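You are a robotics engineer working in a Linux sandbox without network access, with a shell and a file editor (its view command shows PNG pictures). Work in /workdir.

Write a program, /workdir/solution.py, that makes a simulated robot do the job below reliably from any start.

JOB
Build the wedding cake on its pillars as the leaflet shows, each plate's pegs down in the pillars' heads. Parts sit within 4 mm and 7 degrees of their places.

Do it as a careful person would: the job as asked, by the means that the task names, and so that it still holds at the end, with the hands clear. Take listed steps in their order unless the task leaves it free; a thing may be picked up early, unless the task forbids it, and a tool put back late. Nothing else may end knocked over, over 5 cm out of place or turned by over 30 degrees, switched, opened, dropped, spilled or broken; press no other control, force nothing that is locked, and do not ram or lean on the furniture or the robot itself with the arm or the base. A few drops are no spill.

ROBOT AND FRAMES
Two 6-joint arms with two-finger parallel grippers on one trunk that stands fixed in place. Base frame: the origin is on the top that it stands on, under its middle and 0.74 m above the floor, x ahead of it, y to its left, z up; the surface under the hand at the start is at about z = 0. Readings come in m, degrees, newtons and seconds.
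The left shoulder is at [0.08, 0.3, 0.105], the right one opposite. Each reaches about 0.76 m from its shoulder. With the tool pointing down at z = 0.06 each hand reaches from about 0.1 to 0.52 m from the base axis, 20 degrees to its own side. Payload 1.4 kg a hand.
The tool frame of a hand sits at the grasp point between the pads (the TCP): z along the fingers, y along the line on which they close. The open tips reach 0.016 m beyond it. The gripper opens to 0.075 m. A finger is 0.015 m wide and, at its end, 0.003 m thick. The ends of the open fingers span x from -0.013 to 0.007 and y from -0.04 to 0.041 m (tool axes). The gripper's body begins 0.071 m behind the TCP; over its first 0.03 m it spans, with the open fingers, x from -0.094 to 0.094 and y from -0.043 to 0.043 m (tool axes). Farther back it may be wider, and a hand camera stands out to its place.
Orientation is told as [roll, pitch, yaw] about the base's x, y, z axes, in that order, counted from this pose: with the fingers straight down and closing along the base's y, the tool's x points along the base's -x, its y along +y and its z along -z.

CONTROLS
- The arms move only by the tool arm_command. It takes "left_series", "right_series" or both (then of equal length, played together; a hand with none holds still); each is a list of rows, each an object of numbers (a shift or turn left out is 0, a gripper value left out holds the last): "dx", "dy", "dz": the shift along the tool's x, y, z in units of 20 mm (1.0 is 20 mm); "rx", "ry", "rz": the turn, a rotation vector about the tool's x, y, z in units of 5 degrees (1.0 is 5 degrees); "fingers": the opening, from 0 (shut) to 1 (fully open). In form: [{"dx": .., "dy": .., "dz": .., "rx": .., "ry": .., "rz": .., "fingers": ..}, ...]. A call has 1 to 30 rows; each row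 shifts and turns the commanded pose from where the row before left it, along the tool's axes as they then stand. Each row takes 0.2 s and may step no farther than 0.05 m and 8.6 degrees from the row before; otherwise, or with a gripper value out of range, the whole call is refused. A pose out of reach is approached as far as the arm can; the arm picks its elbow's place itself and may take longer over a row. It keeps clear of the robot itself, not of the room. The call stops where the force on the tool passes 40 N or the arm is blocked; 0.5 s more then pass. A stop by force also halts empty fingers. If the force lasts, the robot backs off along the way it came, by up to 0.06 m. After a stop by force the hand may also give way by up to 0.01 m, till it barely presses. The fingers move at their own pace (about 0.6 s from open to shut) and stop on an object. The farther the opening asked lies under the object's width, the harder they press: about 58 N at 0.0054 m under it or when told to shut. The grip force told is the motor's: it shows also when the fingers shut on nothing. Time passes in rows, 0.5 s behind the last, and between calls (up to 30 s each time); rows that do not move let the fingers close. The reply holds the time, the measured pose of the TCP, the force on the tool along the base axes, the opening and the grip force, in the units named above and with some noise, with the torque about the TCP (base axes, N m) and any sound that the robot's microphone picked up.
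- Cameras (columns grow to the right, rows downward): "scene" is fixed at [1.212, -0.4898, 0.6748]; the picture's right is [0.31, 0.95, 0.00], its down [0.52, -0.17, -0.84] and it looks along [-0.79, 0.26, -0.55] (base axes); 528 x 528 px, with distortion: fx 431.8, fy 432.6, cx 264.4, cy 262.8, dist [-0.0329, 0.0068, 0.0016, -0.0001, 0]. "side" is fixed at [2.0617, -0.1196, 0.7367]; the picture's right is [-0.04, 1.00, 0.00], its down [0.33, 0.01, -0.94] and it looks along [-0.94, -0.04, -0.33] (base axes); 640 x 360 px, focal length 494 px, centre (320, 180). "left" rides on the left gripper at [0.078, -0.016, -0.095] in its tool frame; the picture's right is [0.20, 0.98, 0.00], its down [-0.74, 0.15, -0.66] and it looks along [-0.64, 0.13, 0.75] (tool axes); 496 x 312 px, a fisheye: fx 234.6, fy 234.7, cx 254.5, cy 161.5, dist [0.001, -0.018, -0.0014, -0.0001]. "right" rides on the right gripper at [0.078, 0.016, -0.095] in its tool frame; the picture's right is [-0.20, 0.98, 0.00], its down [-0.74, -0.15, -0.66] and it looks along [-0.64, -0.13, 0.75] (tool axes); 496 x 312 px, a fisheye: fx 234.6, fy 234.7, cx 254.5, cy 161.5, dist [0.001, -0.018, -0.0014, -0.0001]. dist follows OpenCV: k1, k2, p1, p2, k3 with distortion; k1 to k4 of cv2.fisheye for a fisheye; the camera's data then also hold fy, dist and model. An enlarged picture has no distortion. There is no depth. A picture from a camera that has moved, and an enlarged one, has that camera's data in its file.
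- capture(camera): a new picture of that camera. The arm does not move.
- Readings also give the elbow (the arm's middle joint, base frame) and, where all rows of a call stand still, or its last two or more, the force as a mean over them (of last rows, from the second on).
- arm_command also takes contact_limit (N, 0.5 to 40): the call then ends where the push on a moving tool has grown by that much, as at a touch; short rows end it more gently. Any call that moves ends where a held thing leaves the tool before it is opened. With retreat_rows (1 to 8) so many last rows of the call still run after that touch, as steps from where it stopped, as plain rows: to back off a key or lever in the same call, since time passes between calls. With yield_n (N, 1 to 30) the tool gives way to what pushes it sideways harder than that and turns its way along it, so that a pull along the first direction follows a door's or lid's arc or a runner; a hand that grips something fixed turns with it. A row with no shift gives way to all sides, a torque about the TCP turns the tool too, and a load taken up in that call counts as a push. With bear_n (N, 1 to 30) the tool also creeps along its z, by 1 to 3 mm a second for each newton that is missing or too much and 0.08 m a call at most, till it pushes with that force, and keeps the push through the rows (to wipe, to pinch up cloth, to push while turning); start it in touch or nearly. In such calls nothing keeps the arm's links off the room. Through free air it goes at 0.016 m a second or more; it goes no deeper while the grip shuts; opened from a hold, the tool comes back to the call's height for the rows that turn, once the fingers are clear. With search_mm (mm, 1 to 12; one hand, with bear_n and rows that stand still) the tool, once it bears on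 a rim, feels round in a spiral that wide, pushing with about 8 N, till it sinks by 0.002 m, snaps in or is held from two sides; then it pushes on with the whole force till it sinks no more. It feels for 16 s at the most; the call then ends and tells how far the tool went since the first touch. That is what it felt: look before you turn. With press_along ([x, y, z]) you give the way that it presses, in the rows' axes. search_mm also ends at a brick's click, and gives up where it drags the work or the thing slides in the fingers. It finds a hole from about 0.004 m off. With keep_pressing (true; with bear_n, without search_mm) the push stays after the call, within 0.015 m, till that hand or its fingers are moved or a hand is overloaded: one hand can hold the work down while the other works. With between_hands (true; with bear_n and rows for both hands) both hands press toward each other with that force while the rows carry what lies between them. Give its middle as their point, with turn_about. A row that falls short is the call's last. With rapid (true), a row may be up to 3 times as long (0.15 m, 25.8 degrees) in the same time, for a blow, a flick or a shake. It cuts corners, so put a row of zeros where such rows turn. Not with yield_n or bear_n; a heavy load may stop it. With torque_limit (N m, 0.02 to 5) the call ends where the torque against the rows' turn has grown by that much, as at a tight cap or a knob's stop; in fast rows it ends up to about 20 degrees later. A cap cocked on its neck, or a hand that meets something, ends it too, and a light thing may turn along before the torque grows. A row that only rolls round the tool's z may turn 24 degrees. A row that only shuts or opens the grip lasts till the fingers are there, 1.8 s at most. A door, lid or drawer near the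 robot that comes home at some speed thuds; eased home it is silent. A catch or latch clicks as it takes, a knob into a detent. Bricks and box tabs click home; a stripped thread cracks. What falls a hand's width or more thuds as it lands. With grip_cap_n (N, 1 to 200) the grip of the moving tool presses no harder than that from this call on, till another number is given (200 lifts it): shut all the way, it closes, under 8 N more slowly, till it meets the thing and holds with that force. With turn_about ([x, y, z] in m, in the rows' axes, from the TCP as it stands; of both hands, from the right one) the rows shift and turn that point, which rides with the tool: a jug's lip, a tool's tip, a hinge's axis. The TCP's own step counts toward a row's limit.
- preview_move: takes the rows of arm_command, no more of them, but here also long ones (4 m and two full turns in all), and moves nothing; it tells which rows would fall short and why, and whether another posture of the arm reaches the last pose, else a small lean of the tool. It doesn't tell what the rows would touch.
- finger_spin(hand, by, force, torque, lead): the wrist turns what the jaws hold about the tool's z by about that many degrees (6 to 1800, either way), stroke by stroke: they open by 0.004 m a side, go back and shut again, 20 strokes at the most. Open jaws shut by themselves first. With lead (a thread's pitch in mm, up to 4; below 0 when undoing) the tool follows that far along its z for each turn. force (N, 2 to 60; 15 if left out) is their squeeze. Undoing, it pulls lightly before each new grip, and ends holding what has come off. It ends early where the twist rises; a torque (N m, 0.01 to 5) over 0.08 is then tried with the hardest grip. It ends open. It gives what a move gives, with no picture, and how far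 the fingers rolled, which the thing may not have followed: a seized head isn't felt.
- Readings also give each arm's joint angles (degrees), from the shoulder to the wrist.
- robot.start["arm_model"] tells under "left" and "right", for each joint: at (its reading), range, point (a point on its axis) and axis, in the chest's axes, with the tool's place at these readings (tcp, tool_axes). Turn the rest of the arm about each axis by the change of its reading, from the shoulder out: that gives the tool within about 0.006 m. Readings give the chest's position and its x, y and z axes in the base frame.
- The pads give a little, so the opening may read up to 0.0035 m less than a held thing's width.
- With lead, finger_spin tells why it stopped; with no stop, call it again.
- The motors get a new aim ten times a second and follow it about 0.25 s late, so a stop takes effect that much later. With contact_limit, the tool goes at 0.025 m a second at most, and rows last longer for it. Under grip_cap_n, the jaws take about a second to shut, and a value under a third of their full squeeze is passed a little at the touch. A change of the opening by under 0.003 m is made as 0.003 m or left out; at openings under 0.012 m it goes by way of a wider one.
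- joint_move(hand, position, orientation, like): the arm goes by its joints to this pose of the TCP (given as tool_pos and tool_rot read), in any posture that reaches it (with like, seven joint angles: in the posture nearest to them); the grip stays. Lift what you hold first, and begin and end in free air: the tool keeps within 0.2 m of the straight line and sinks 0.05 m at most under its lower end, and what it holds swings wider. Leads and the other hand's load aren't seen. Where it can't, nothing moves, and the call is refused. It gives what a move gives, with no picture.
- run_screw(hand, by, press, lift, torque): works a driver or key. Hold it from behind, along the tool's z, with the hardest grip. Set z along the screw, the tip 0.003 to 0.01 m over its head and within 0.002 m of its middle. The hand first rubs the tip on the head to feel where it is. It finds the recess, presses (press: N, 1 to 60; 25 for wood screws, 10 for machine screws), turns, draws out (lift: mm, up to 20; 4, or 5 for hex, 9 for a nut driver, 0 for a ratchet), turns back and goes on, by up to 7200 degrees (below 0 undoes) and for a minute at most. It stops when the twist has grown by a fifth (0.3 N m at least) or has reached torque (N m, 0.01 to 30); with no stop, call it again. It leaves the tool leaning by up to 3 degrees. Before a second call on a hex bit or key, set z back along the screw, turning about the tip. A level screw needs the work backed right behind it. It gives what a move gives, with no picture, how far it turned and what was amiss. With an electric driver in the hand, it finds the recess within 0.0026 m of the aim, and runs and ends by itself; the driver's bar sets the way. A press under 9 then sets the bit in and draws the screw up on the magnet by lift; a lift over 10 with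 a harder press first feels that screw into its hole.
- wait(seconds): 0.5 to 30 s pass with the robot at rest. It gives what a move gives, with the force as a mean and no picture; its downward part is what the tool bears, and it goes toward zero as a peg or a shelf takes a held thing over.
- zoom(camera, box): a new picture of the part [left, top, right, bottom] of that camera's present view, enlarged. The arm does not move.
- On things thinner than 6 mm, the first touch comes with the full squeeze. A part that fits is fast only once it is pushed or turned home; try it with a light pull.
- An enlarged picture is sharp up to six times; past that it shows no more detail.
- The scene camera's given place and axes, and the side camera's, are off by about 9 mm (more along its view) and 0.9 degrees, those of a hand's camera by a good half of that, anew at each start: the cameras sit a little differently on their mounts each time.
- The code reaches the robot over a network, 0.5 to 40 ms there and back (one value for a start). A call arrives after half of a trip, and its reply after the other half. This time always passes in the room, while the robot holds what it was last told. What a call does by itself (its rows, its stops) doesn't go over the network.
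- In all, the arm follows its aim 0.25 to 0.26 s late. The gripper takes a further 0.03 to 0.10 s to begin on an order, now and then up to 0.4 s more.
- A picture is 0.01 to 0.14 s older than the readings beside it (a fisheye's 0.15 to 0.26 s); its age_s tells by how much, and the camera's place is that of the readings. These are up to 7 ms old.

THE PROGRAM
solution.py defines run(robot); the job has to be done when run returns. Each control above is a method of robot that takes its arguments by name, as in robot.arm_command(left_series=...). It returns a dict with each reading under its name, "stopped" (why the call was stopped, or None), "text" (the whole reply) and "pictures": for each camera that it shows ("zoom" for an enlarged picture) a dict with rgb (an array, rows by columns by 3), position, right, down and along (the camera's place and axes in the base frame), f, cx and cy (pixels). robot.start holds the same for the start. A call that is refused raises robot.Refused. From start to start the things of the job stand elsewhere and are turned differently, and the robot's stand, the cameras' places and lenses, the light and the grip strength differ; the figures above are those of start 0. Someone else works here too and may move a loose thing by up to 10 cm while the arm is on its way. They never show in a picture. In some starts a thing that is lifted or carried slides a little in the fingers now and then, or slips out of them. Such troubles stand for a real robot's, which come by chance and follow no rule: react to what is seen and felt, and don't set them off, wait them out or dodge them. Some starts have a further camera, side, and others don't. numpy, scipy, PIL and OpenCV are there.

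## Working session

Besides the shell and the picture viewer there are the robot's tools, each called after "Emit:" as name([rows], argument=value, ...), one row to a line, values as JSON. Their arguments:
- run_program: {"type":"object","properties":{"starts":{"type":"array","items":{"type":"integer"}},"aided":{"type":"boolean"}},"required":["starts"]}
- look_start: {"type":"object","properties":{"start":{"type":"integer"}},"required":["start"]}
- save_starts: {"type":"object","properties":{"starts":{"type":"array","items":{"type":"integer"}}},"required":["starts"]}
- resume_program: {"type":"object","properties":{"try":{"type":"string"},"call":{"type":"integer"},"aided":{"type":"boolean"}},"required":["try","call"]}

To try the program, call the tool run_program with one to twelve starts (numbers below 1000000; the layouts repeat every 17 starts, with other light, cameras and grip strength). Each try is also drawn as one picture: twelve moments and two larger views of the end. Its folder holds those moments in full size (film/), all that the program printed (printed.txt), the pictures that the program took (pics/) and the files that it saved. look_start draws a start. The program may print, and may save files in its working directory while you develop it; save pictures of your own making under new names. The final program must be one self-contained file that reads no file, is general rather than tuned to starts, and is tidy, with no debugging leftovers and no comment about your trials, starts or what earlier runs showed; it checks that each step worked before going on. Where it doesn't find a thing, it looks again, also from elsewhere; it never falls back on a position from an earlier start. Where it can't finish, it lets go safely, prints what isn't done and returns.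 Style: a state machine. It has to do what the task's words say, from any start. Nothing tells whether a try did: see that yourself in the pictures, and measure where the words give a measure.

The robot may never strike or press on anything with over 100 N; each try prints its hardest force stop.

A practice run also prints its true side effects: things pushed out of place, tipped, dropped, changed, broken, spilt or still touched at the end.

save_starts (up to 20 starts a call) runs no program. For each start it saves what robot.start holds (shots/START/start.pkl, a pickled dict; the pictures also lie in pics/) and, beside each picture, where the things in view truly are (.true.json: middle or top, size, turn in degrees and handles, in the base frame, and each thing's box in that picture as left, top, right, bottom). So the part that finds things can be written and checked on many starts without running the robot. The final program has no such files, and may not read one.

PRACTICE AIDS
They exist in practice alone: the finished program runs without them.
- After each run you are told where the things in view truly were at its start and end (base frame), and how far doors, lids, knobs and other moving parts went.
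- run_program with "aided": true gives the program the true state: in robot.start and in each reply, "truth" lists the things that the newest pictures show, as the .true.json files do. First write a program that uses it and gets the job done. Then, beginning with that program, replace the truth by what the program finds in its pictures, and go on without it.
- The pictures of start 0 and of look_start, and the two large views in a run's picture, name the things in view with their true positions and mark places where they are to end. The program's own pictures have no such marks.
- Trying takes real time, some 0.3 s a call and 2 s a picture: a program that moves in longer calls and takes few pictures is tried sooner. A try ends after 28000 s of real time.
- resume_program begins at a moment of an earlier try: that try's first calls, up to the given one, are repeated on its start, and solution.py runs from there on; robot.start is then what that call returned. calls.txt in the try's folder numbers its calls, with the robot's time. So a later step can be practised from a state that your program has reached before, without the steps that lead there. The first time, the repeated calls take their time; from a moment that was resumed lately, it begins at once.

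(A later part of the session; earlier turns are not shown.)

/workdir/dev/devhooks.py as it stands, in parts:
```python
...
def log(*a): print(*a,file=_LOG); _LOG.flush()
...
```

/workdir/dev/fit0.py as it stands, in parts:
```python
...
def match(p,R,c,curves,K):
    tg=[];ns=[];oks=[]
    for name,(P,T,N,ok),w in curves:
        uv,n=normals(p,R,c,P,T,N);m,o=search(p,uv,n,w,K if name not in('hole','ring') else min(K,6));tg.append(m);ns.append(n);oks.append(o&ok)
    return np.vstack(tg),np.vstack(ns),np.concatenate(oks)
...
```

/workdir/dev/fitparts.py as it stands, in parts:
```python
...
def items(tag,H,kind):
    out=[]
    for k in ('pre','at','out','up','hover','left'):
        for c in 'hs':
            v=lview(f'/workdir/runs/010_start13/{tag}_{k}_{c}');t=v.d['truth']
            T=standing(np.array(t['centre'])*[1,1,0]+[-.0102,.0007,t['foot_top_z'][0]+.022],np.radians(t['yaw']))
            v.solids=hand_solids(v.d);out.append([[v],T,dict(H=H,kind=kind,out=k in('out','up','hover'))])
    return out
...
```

View /tmp/a.png

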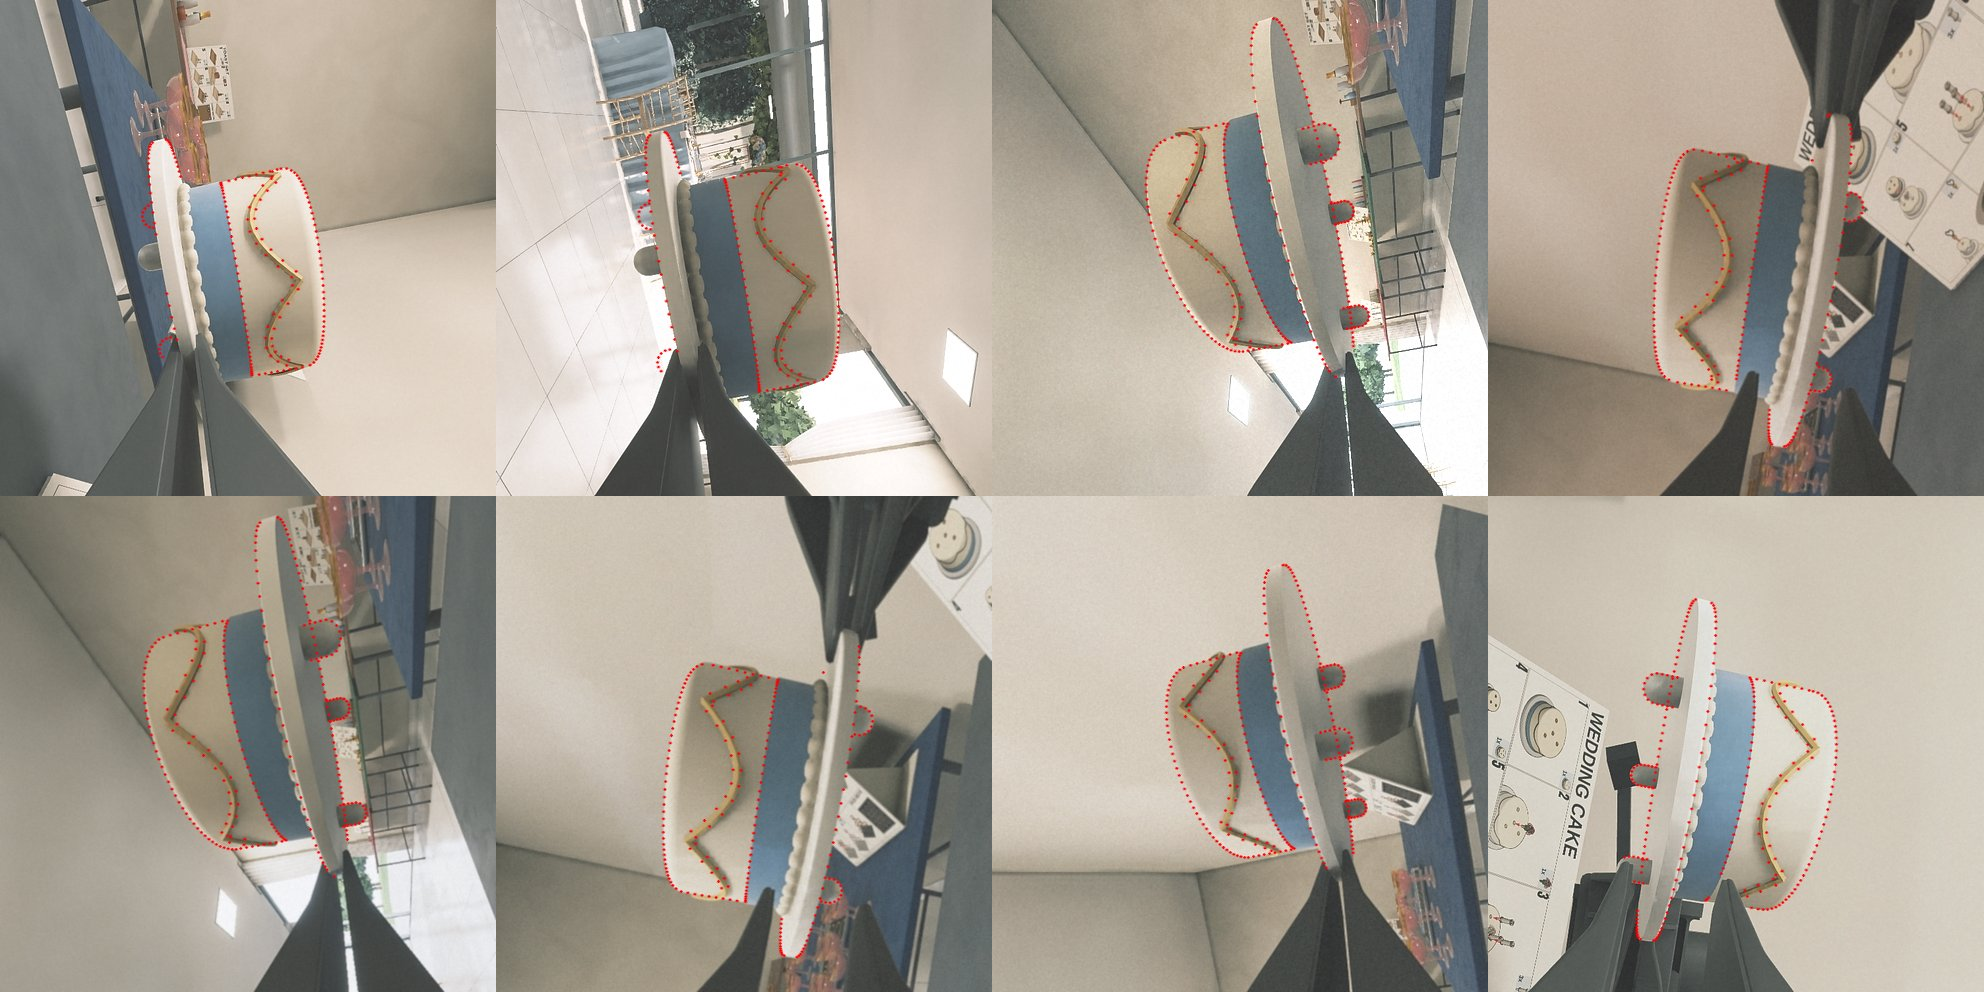

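```bash
cd /workdir/runs; ls 017_start22/pics | wc -l; ls 017_start22/pics | tail -4; python3 - <<'E'
from PIL import Image;import numpy as np,glob,re,collections
a=np.array(Image.open(glob.glob('017_start22/132_*')[0])).astype(int)
for y,x in ((150,400),(250,330),(120,230),(50,450)): print(a[y-3:y+3,x-3:x+3].reshape(-1,3).mean(0).round(),a[y-3:y+3,x-3:x+3].min())
D=collections.defaultdict(list)
for f in sorted(glob.glob('017*/log.txt')):
    for l in open(f):
        m=re.match(r'\s+(\d+)_(\w+?)_(left|right) s=(\S+) n=.*? d \[(.*?)\]',l)
        if m and '19' not in f: D[m[2]].append(float(m[5].split()[2]))
print({k:(min(v),max(v)) for k,v in D.items()})
E
ls /workdir/shots | tr '\n' ' '; tail -3 017_start28/calls.txt | cut -c1-200
```

```text
406
807_left.json
807_left.png
808_right.json
808_right.png
[255. 255. 255.] 254
[253. 253. 251.] 237
[253. 254. 252.] 241
[254. 254. 254.] 252
{'calibrate_bottom_tier': (-15.6, 33.4), 'pick_trimmings_block': (-3.1, 1.5), 'pick_rose_posy': (-1.1, 1.8), 'seat_bottom_tier': (-1.4, 3.2), 'seat_rose_posy': (-0.8, 0.6), 'check_bottom_tier': (-2.8, 0.3), 'check_rose_posy': (-1.2, 0.3), 'pick_pillar_block': (-1.7, 3.8), 'pick_tall_pillar': (-0.4, 1.0), 'seat_tall_pillar': (-0.4, 0.7), 'check_tall_pillar': (-0.3, 0.4), 'nudge_top_tier': (-0.5, 1.1), 'pinch_middle_tier': (-1.2, 3.4), 'hand_over_middle_tier': (-4.3, 1.3), 'seat_middle_tier': (-1.5, 2.3), 'check_middle_tier': (-1.5, 0.5), 'pick_short_pillar': (-0.0, 2.1), 'seat_short_pillar': (-0.7, 1.4), 'check_short_pillar': (-0.3, 0.4), 'pinch_top_tier': (-0.9, 4.8), 'hand_over_top_tier': (-2.6, 1.9), 'seat_top_tier': (-2.6, 1.1), 'check_top_tier': (-1.0, 0.0), 'pick_heart_topper': (-1.6, 0.5), 'seat_heart_topper': (-0.8, 0.6), 'check_heart_topper': (-1.0, -0.2), 'pick_top_tier': (-0.3,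 0.5)}
0 1 10 11 12 13 14 15 16 2 3 4 5 6 7 8 9 643 761.1 s capture
644 762.4 s arm_command
645 763.5 s arm_command
```

```bash
cd /workdir; wc -l src/*.py; cat src/a_geom.py src/b_kin.py src/c_shapes.py src/c_things.py
```

```text
  122 src/a_geom.py
  165 src/b_kin.py
  103 src/c_shapes.py
  167 src/c_things.py
  138 src/d_vision.py
  209 src/e_arm.py
   45 src/f_eyes.py
  186 src/g_world.py
  126 src/h_pilot.py
  155 src/i_plans.py
  349 src/j_job.py
 1765 total
"""Builds the tiered wedding cake that the leaflet shows.

Things are located by matching the edges of their shapes in enlarged pictures, and the readings of
both arms are calibrated on the bottom tier. Small parts are set into their sockets under the hand's
camera. A tier is pinched by the rim of its plate and handed to the other arm, which can hold it
level over the pillars. Poses are 4x4 matrices; lengths are in metres and angles in radians.
"""
import enum
import itertools
from collections import namedtuple

import cv2
import numpy as np
from scipy.ndimage import gaussian_filter1d
from scipy.optimize import least_squares
from scipy.sparse.csgraph import dijkstra
from scipy.spatial import ConvexHull
from scipy.spatial.distance import cdist
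from scipy.spatial.transform import Rotation

MM = 0.001
DEG = np.pi / 180
X, Y, Z = np.eye(3)


class Trouble(Exception):
    """A step did not go as planned and may be tried again."""


# ---------------------------------------------------------------- poses

def rot(vector):
    return Rotation.from_rotvec(np.reshape(vector, (-1, 3))).as_matrix().reshape(np.shape(vector) + (3,))


def frame(position=(0, 0, 0), rotation=np.eye(3)):
    position, rotation = np.asarray(position, float), np.asarray(rotation, float)
    pose = np.zeros(np.broadcast_shapes(position.shape[:-1], rotation.shape[:-2]) + (4, 4))
    pose[..., :3, :3], pose[..., :3, 3], pose[..., 3, 3] = rotation, position, 1
    return pose


def turn(axis, angle):
    return frame(rotation=rot(np.multiply.outer(angle, axis)))


def twist(vector):
    return frame(vector[..., 3:], rot(vector[..., :3]))


def untwist(pose):
    return np.concatenate([Rotation.from_matrix(pose[..., :3, :3]).as_rotvec(), pose[..., :3, 3]], -1)


def inv(pose):
    return np.linalg.inv(pose)


def apply(pose, points):
    return points @ np.swapaxes(pose[..., :3, :3], -1, -2) + pose[..., None, :3, 3]


def origin(pose):
    return pose[..., :3, 3]


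def yaw_of(pose):
    return np.arctan2(pose[..., 1, 0], pose[..., 0, 0])


def lean_of(pose):
    return np.arccos(np.clip(pose[2, 2], -1, 1))


def standing(position, yaw=0.0):
    return frame(position) @ turn(Z, yaw)


def pointing(azimuth, tilt, roll=0.0):
    """Tool orientation with the fingers `tilt` off straight down, towards `azimuth`."""
    return turn(Z, azimuth) @ turn(Y, np.pi - tilt) @ turn(Z, roll)


def raised(pose, height):
    return frame(np.multiply.outer(height, Z)) @ pose


def heading_of(tool):
    return unit(tool[..., :3, 2] * [1, 1, 0])


def backed(tool, by):
    """The tool's pose drawn back level along the fingers' heading."""
    return frame(-np.asarray(by)[..., None] * heading_of(tool)) @ tool


def apart(pose, other):
    """The distance and the angle between two poses."""
    step = untwist(inv(pose) @ other)
    return norm(step[3:]), norm(step[:3])


def wrap(angle, period=2 * np.pi):
    return (angle + period / 2) % period - period / 2


def radial(angles):
    return np.stack([np.cos(angles), np.sin(angles), np.zeros_like(angles)], -1)


def norm(vectors):
    return np.sqrt((vectors * vectors).sum(-1))


def unit(vectors):
    return vectors / (norm(vectors)[..., None] + 1e-12)


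def grid(*axes):
    """All combinations of the values, one array for each axis."""
    return np.array(list(itertools.product(*axes)), float).T


# ---------------------------------------------------------------- solids

class Solid(namedtuple("Solid", "pose half round")):
    """A box, or a cylinder along z, about the origin of its pose."""

    def moved(self, pose):
        return self._replace(pose=pose @ self.pose)

    def grown(self, by):
        return self._replace(half=self.half + by)

    def local(self, points):
        return (points - origin(self.pose)) @ self.pose[:3, :3]

    def distance(self, points):
        local = self.local(points)
        beyond = np.abs(local) - self.half
        side = norm(local[..., :2]) - self.half[0] if self.round else outside(beyond[..., 0], beyond[..., 1])
        return outside(side, beyond[..., 2])

    def hides(self, points, eye):
        start = self.local(points)
        ray = self.local(eye) - start + 1e-9
        near, far = np.sort([(-self.half - start) / ray, (self.half - start) / ray], 0)
        if self.round:
            a, b = (ray[:, :2] ** 2).sum(1), (start[:, :2] * ray[:, :2]).sum(1)
            root = np.sqrt(np.maximum(b * b - a * ((start[:, :2] ** 2).sum(1) - self.half[0] ** 2), 0))
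            near[:, 0], far[:, 0] = (-b - root) / a, (-b + root) / a
        return np.maximum(near.max(1), 0) < np.minimum(far.min(1), 1)

    def rims(self):
        """Points round both ends."""
        ring = radial(np.arange(16) * np.pi / 8)
        ring = ring if self.round else ring / np.abs(ring).max(1, keepdims=True)
        return apply(self.pose, np.r_[ring - Z, ring + Z] * self.half)


def post(radius, low, high, at=0 * Z):
    return Solid(frame(at + (low + high) / 2 * Z), np.array([radius, radius, (high - low) / 2]), True)


def slab(corner, opposite):
    return Solid(frame(np.add(corner, opposite) / 2), np.abs(np.subtract(corner, opposite)) / 2, False)


def outside(a, b):
    return np.hypot(np.maximum(a, 0), np.maximum(b, 0)) + np.minimum(np.maximum(a, b), 0)


class Balls(namedtuple("Balls", "centres radii")):
    def distance(self, points):
        return (cdist(points.reshape(-1, 3), self.centres) - self.radii).min(1).reshape(points.shape[:-1])

    def hides(self, points, eye):
        ray = unit(points - eye)
        along = np.minimum(ray @ (self.centres - eye).T, norm(points - eye)[:, None])
        return (norm(eye + along[..., None] * ray[:, None] - self.centres) < self.radii).any(1)


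def clearance(points, radii, solids):
    """The least gap between each set of spheres and the solids."""
    return np.min([(solid.distance(points) - radii).min(-1) for solid in solids], 0)


# ---------------------------------------------------------------- the arms' geometry

FINGER = np.array([  # along the tool's z: the far edge in x and the thickness; the near edge is straight
    [16, -6, 3], [8, -12, 4.5], [-2, -20, 6], [-12, -28, 8], [-21, -35, 12], [-30, -42, 16], [-45, -60, 22],
    [-58, -95, 24], [-71, -95, 24]]) * MM
FINGER_EDGE = 7 * MM
FULL_OPENING = 75 * MM
RAIL = slab(np.array([-95, -43, -92]) * MM, np.array([7, 43, -71]) * MM)


def finger_points(opening):
    return np.array([[x, side * (opening / 2 + y), z] for side in (-1, 1) for z, far, thick in FINGER
                     for x in np.linspace(far, FINGER_EDGE, 2 + int(-far / 0.03)) for y in (0, thick)])


def finger_solids(opening):
    return [slab([far, side * opening / 2, front], [FINGER_EDGE, side * (opening / 2 + thick), back])
            for side in (-1, 1) for front, (back, far, thick) in zip(FINGER[:, 0], FINGER[1:])]


class Kinematics:
    """Closed-form kinematics of an arm: a turret, three pitch joints, wrist yaw and roll."""

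    ELBOW_BACK = -55 * DEG      # the wall is behind the robot

    def __init__(self, model, chest):
        joints = [0, 1, 3, 4, 5, 6]
        point, axis = np.array(model["point"])[joints] + chest, np.array(model["axis"])[joints]
        self.handed = np.sign(axis[0, 2])
        signs = np.r_[self.handed, np.ones(5)]
        at = np.radians(model["at"])[joints] * signs
        self.limits = np.sort(np.radians(model["range"])[joints] * signs[:, None], 1)
        self.limits[1, 0] = self.ELBOW_BACK
        self.foot = point[0] * [1, 1, 0]
        self.turret = post(62 * MM, 0, 190 * MM, self.foot)
        wrist = point[5] + axis[5] * ((point[4] - point[5]) @ axis[5])
        chain = np.array([point[1], point[2], point[3], wrist]) - self.foot
        plane = np.c_[chain @ radial(at[0]), chain[:, 2]]
        links = np.diff(plane, axis=0)
        self.shoulder, self.lengths = plane[0], norm(links)
        self.bends = np.arctan2(*links.T) - np.cumsum(at[1:4])
        self.hand = np.array(model["tool_axes"]) @ (np.array(model["tcp"]) + chest - wrist)
        rail = [[x, y, z, 0] for x in np.linspace(-95, 7, 6) for y in (-43, 0, 43) for z in (-71, -92)]
        motor = [[-44, 0, z, 31] for z in (-105, -130, -155, -180)] + [[-85, 0, -102, 18]]
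        camera = [[86, 18, -106, 22]] + [[x, x / 6, -122, 7] for x in (0, 20, 40, 60)]
        self.hand_spheres = np.array(rail + motor + camera) * [1, self.handed, 1, 1] * MM

    def joints(self, q):
        """Shoulder, elbow, forearm's end and wrist centre, and the frame that the hand rolls in."""
        q = np.asarray(q)
        pitch = np.cumsum(q[..., 1:4], -1)
        links = self.lengths[:, None] * np.stack([np.sin(pitch + self.bends), np.cos(pitch + self.bends)], -1)
        plane = self.shoulder + np.concatenate([0 * links[..., :1, :], np.cumsum(links, -2)], -2)
        points = self.foot + plane[..., :1] * radial(q[..., :1]) + plane[..., 1:] * Z
        wrist = standing(points[..., 3, :], q[..., 0]) @ turn(Y, pitch[..., 2]) @ turn(X, q[..., 4] - np.pi / 2)
        return points, wrist

    def forward(self, q):
        return self.joints(q)[1] @ turn(Z, np.asarray(q)[..., 5]) @ frame(self.hand)

    def inverse(self, pose):
        """Joint angles for the poses; NaN where the arm is too short."""
        wrist = origin(pose @ frame(-self.hand)) - self.foot
        turret = np.arctan2(wrist[..., 1], wrist[..., 0])
        m = turn(Z, -turret) @ pose
        pitch = np.arctan2(m[..., 0, 2], m[..., 2, 2]) % (2 * np.pi)
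        upper, fore, last = self.lengths
        out = norm(wrist[..., :2]) - self.shoulder[0] - last * np.sin(pitch + self.bends[2])
        up = wrist[..., 2] - self.shoulder[1] - last * np.cos(pitch + self.bends[2])
        with np.errstate(invalid="ignore"):
            fold = np.arccos((out ** 2 + up ** 2 - upper ** 2 - fore ** 2) / (2 * upper * fore))
        lift = np.arctan2(out, up) - np.arctan2(fore * np.sin(fold), upper + fore * np.cos(fold))
        q2 = lift - self.bends[0]
        q3 = lift + fold - self.bends[1] - q2
        return np.stack([turret, q2, q3, wrap(pitch - q2 - q3), np.arccos(np.clip(m[..., 1, 2], -1, 1)),
                         np.arctan2(m[..., 1, 0], m[..., 1, 1])], -1)

    def slack(self, q):
        """The angle left to the nearest joint limit; below zero where the pose is out of reach."""
        return np.nan_to_num(np.minimum(q - self.limits[:, 0], self.limits[:, 1] - q).min(-1), nan=-1)

    def gravity(self, q):
        """Torques of the arm's own weight at its joints (N m), from rough masses."""
        points, wrist = self.joints(q)
        masses = [(1, 1.4, points[..., :2, :].mean(-2)), (2, 1.0, points[..., 1:3, :].mean(-2)),
                  (3, 0.8, points[..., 3, :]), (5, 0.9, points[..., 3, :] + 0.06 * wrist[..., :3, 2])]
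        pivots = [self.foot] + [points[..., k, :] for k in (0, 1, 2, 3, 3)]
        axes = [Z] + [radial(q[..., 0] + np.pi / 2)] * 3 + [wrist[..., :3, 0], wrist[..., :3, 2]]
        return np.stack([sum((axes[j] * np.cross(at - pivots[j], -9.81 * mass * Z)).sum(-1)
                             for last, mass, at in masses if j <= last) for j in range(6)], -1)

    def spheres(self, q):
        """Centres and radii for the links and for the hand without its fingers."""
        points, wrist = self.joints(q)
        shares = np.linspace(0.8, 1, 2)[:, None], np.linspace(0.2, 1, 6)[:, None]
        links = [points[..., None, k, :] * (1 - share) + points[..., None, k + 1, :] * share
                 for k, share in enumerate(shares)]
        motor = apply(wrist, np.array([[-0.065, 0, 0], [-0.065, 0, -0.035]]))
        hand = apply(self.forward(q), self.hand_spheres[:, :3])
        return np.concatenate([*links, motor, hand], -2), np.r_[[0.04] * 10, self.hand_spheres[:, 3]]


# ---------------------------------------------------------------- edges of shapes

ANY = np.zeros(3)                    # the colour change across an edge, going outwards
LIGHTER = np.ones(3) / 3
WARMER = np.array([1.0, 0.0, -1.0])
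REDDER = np.array([1.0, -1.0, 0.0])
BLUER = np.array([0.0, 0.0, 1.0])

Edges = namedtuple("Edges", "points tangents normals colours")


class Sketch:
    """Collects samples of the edges that a shape shows to an eye, in the shape's own frame."""

    def __init__(self, eye):
        self.eye, self.rows = eye, [np.zeros((0, 4, 3))]

    def add(self, points, tangents, normals, colour, keep=True):
        row = np.stack(np.broadcast_arrays(points, tangents, normals, colour), 1)
        self.rows.append(row[np.broadcast_to(keep, len(row))])

    def facing(self, points, normals):
        return (unit(self.eye - points) * normals).sum(-1)

    def line(self, start, end, normal, count, colour=ANY):
        share = (np.arange(count)[:, None] + 0.5) / count
        self.add(start + share * (end - start), unit(end - start), normal, colour)

    def circle(self, centre, radius, count, colour, on_wall=False):
        """A colour border on a level face, or one that runs round an upright wall."""
        out = radial(np.arange(count) * 2 * np.pi / count)
        points = centre + radius * out
        face, across = (out, Z) if on_wall else (Z, out)
        self.add(points, np.cross(Z, out), across, colour, self.facing(points, face) > 0.12)

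    def rim(self, centre, radius, fillet, side, count, colour=ANY):
        """The silhouette of a cylinder's rounded upper (side 1) or lower (side -1) rim."""
        out = radial(np.arange(count) * 2 * np.pi / count)
        core = centre + (radius - fillet) * out - side * fillet * Z
        ahead, up = ((self.eye - core) * out).sum(1), side * (self.eye - core)[:, 2]
        slope = np.arctan2(up, ahead) - np.sign(up) * np.arccos(np.minimum(fillet / np.hypot(ahead, up), 1))
        normals = out * np.cos(slope)[:, None] + side * Z * np.sin(slope)[:, None]
        self.add(core + fillet * normals, np.cross(Z, out), normals, colour, (slope >= 0) & (slope <= np.pi / 2))

    def flanks(self, foot, height, radius, count, colour=ANY, foot_radius=None):
        """The two silhouette lines of an upright cylinder, or of a cone with another radius at its foot."""
        away, foot_radius = self.eye - foot, radius if foot_radius is None else foot_radius
        share = (foot_radius + (radius - foot_radius) * away[2] / height) / norm(away[:2])
        if abs(share) < 0.9:
            for side in (-1, 1):
                out = radial(np.arctan2(away[1], away[0]) + side * np.arccos(share))
                self.line(foot + foot_radius * out, foot + radius * out + height * Z, out, count, colour)

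    def wire(self, path, radius, colour=ANY, keep=True):
        """Both silhouettes of a round wire."""
        points, tangents = (path[1:] + path[:-1]) / 2, unit(np.diff(path, axis=0))
        across = np.cross(tangents, unit(self.eye - points))
        for normals in (unit(across), -unit(across)):
            self.add(points + radius * normals, tangents, normals, colour, keep & (norm(across) > 0.4))

    def dome(self, centre, radius, count):
        """The silhouette of a ball's lower half."""
        sight = unit(centre - self.eye)
        side = unit(np.cross(Z, sight))
        normals = radial((np.arange(count) + 0.5) * np.pi / count)[:, :2] @ [side, np.cross(side, sight)]
        self.add(centre + radius * normals, np.cross(sight, normals), normals, ANY)

    def box(self, solid, spacing, colour):
        """The silhouette of a box."""
        axes, middle = solid.pose[:3, :3].T * solid.half[:, None], origin(solid.pose)
        for i, a, b in itertools.product(range(3), (-1, 1), (-1, 1)):
            along, one, other = axes[i], a * axes[i - 1], b * axes[i - 2]
            at = middle + one + other
            if self.facing(at, one) * self.facing(at, other) < 0:
                self.line(at - along, at + along, unit(one) + unit(other), int(2 * norm(along) / spacing), colour)

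    def edges(self, solids=()):
        rows = np.concatenate(self.rows)
        for solid in solids:
            rows = rows[~solid.hides(rows[:, 0], self.eye)]
        return Edges(*rows.swapaxes(0, 1))


def joined(*edges):
    return Edges(*map(np.concatenate, zip(*edges)))


def finger_edges(opening):
    """The outline of the fingers' ends as the hand's camera sees it, in the tool's frame."""
    def shape(eye):
        sketch = Sketch(eye)
        for side in (-1, 1):
            strokes = [((7, 3.2, 14), (7, 6.7, -6), Y, 16), ((7, 8.7, -14), (7, 17.5, -35), Y, 16),
                       ((6.9, 1, 16), (6.9, 2, 16), Z, 3)]
            if opening / 2 - side * eye[1] > 8 * MM:
                strokes += [((4, 0.15, 16), (-4, 0.15, 16), -Y, 6), ((-7.4, 0.15, 13), (-25.5, 0.15, -10), -Y, 16)]
            for start, end, normal, count in strokes:
                ends = (np.array([start, end]) * MM + opening / 2 * Y) * [1, side, 1]
                sketch.line(*ends, normal * [1, side, 1], count, LIGHTER)
        return sketch.edges()
    return shape


# ---------------------------------------------------------------- the kinds of things

SOCKET_BORE, SOCKET_RING = 5.6 * MM, 8.7 * MM
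PEG_LENGTH = 22 * MM
THIRDS = radial(np.radians([90, 210, 330]))

Hold = namedtuple("Hold", "height depth width force")      # depth: how far before the TCP the thing's axis is


class Tier:
    """A cake on its plate. The origin is below the middle, on the level that the tier stands on."""

    symmetry, depth = 120 * DEG, 11 * MM

    def __init__(self, name, radius, height, ribbon, plate, under, deck, sockets, pegs):
        self.name, self.radius, self.height, self.ribbon = name, radius, height, ribbon
        self.plate, self.under, self.deck, self.sockets, self.pegs = plate, under, deck, sockets, pegs
        self.body = [post(radius, deck, height), post(plate, under, deck)]
        self.feet = [post(5 * MM, 0, under, peg) for peg in pegs]
        self.middle, self.reach = height / 2 * Z, plate + 15 * MM
        self.hold = Hold((under + deck) / 2, radius + 20 * MM, deck - under, 200)

    def outline(self, eye):
        """The edges that look the same however the tier is turned."""
        sketch = Sketch(eye)
        count = int(1500 * self.radius) + 40
        sketch.circle(self.ribbon * Z, self.radius + 0.3 * MM, count, WARMER, on_wall=True)
        sketch.rim(self.height * Z, self.radius, 5 * MM, 1, count)
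        sketch.flanks((self.ribbon + 2 * MM) * Z, self.height - self.ribbon - 7 * MM, self.radius, 8)
        sketch.rim(self.deck * Z, self.plate, 1 * MM, 1, count)
        sketch.rim(self.under * Z, self.plate, 1 * MM, -1, count)
        return sketch.edges([post(self.radius - 2 * MM, self.deck, self.height - 2 * MM),
                             post(self.radius + 4 * MM, self.deck, self.deck + 5 * MM)])

    def peg_edges(self, eye):
        sketch = Sketch(eye)
        for peg in self.pegs:
            sketch.flanks(peg + 4 * MM * Z, self.under - 4.5 * MM, 4.35 * MM, 4)
            sketch.dome(peg + 4 * MM * Z, 4.35 * MM, 8)
        return sketch.edges([self.body[1]])

    def edges(self, eye):
        """The outline, and what tells how the tier is turned: its sockets, its garland and its pegs."""
        sketch = Sketch(eye)
        for socket in self.sockets:
            sketch.circle(socket, SOCKET_BORE, 20, LIGHTER)
            sketch.circle(socket, SOCKET_RING, 20, BLUER)
        angles = np.arange(61) * 6 * DEG
        heights = self.height - 8.2 * MM - 13.1 * MM * np.abs(np.sin(3 * angles))
        garland = (self.radius + 0.6 * MM) * radial(angles) + np.outer(heights, Z)
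        sketch.wire(garland, 1.15 * MM, BLUER, sketch.facing(garland[1:], radial(angles[1:] - 3 * DEG)) > 0.3)
        return joined(self.outline(eye), sketch.edges(), self.peg_edges(eye))


class Part:
    """A small part on a peg. The origin is where it rests on a socket's rim."""

    symmetry, depth = None, PEG_LENGTH
    feet = [post(5.2 * MM, -PEG_LENGTH, 0)]

    def __init__(self, name, height, body, core, hold):
        self.name, self.height, self.body, self.core, self.hold = name, height, body, core, hold
        self.middle, self.reach = (height - PEG_LENGTH) / 2 * Z, height / 2 + 22 * MM

    def edges(self, eye):
        sketch = Sketch(eye)
        sketch.flanks(-16 * MM * Z, 15 * MM, 5.05 * MM, 10)
        sketch.flanks(-21.5 * MM * Z, 5.5 * MM, 5.05 * MM, 5, foot_radius=2.1 * MM)
        self.draw(sketch)
        return sketch.edges(self.core)


class Pillar(Part):
    def __init__(self, name, height):
        core = [post(8.5 * MM, 0, height - 4 * MM), post(11 * MM, 0.5 * MM, 4 * MM),
                post(11 * MM, height - 8 * MM, height - 4.5 * MM)]
        body = [post(9.5 * MM, 0, height), post(12 * MM, 0, 5 * MM), post(12 * MM, height - 7 * MM, height)]
        super().__init__(name, height, body, core, Hold(height - 8 * MM, 0, 24 * MM, 20))

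    def draw(self, sketch):
        top = self.height
        sketch.flanks(9 * MM * Z, top - 21 * MM, 8.9 * MM, 16, foot_radius=9.35 * MM)
        for height, radius, colour in ((2.3 * MM, 12.15 * MM, WARMER), (4.7 * MM, 11.45 * MM, -WARMER),
                                       (top - 6.2 * MM, 12.15 * MM, WARMER), (top - 4.2 * MM, 11.95 * MM, -WARMER)):
            sketch.circle(height * Z, radius, 32, colour, on_wall=True)
        sketch.circle(top * Z, 12 * MM, 40, ANY)
        sketch.circle(top * Z, 8.1 * MM, 24, ANY)
        sketch.rim(0 * Z, 11.85 * MM, 0.3 * MM, -1, 40)


class Posy(Part):
    def __init__(self):
        super().__init__("rose posy", 39 * MM, [post(11 * MM, 0, 18 * MM), post(22 * MM, 18 * MM, 39 * MM)],
                         [post(10 * MM, 0.5 * MM, 12 * MM), post(19 * MM, 19 * MM, 30 * MM)],
                         Hold(31 * MM, 0, 44 * MM, 10))

    def draw(self, sketch):
        sketch.flanks(1 * MM * Z, 9 * MM, 11 * MM, 8)
        sketch.rim(0 * Z, 11 * MM, 0.4 * MM, -1, 48)


class Heart(Part):
    symmetry = 180 * DEG

    def __init__(self):
        wire = slab(np.array([-25, -2.5, 24]) * MM, np.array([25, 2.5, 55]) * MM)
        super().__init__("heart topper", 55 * MM, [post(11 * MM, 0, 12 * MM), wire],
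                         [post(10 * MM, 0.5 * MM, 11 * MM)], Hold(13 * MM, 9 * MM, 22 * MM, 20))

    def draw(self, sketch):
        sketch.flanks(1 * MM * Z, 9 * MM, 11 * MM, 8)
        sketch.rim(0 * Z, 11 * MM, 0.3 * MM, -1, 48)
        sketch.rim(12 * MM * Z, 11 * MM, 1.5 * MM, 1, 48)
        t = np.linspace(0.35, np.pi - 0.55, 19)
        height = 34.8 + 1.39 * (13 * np.cos(t) - 5 * np.cos(2 * t) - 2 * np.cos(3 * t) - np.cos(4 * t))
        for side in (-1, 1):
            sketch.wire(np.c_[side * 22.6 * np.sin(t) ** 3, 0 * t, height] * MM, 2.4 * MM)


class Block:
    """A wooden block with holes that the parts stand in."""

    symmetry, height, feet = 360 * DEG, 31 * MM, []

    def __init__(self, name, length, width, parts):
        self.name = name
        self.parts = [(kind, np.array([x * MM, y * MM, self.height])) for kind, x, y in parts]
        self.body = [slab([-length / 2, -width / 2, 0], [length / 2, width / 2, self.height])]
        self.middle, self.reach = 35 * MM * Z, np.hypot(length, width) / 2 + 15 * MM

    def edges(self, eye):
        sketch = Sketch(eye)
        sketch.box(self.body[0], 3 * MM, -WARMER)
        return sketch.edges()

    outline = edges


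class Leaflet:
    """A board that leans back from its lower edge."""

    name, symmetry, feet = "leaflet", 360 * DEG, []
    middle, reach = np.array([0, -0.02, 0.133]), 0.28
    body = [slab([-0.21, 0, -0.002], [0.21, 0.301, 0]).moved(frame([0, -0.0965, 0.003]) @ turn(X, 60 * DEG))]

    def edges(self, eye):
        sketch = Sketch(eye)
        if sketch.facing(self.middle, self.body[0].pose[:3, 2]) > 0.4:
            sketch.box(self.body[0], 8 * MM, -LIGHTER)
        return sketch.edges()

    outline = edges


BOTTOM = Tier("bottom tier", 100 * MM, 72 * MM, 28.4 * MM, 122 * MM, 0.0, 10 * MM,
              np.r_[55 * THIRDS + 72 * Z, [72 * Z]] * MM, np.zeros((0, 3)))
MIDDLE = Tier("middle tier", 68 * MM, 67 * MM, 33.4 * MM, 86 * MM, 11 * MM, 17 * MM,
              (34 * THIRDS + 67 * Z) * MM, 55 * MM * THIRDS)
TOP = Tier("top tier", 40 * MM, 62 * MM, 33.6 * MM, 58 * MM, 11 * MM, 17 * MM,
           np.array([62 * MM * Z]), 34 * MM * THIRDS)
TALL, SHORT, POSY, HEART = Pillar("tall pillar", 56 * MM), Pillar("short pillar", 40 * MM), Posy(), Heart()
PILLAR_BLOCK = Block("pillar block", 160 * MM, 100 * MM,
                     [(kind, x, y) for kind, y in ((TALL, 30), (SHORT, -30)) for x in (-60, 0, 60)])
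TRIMMINGS_BLOCK = Block("trimmings block", 140 * MM, 50 * MM, [(POSY, -45, 0), (HEART, 45, 0)])
LEAFLET = Leaflet()
```

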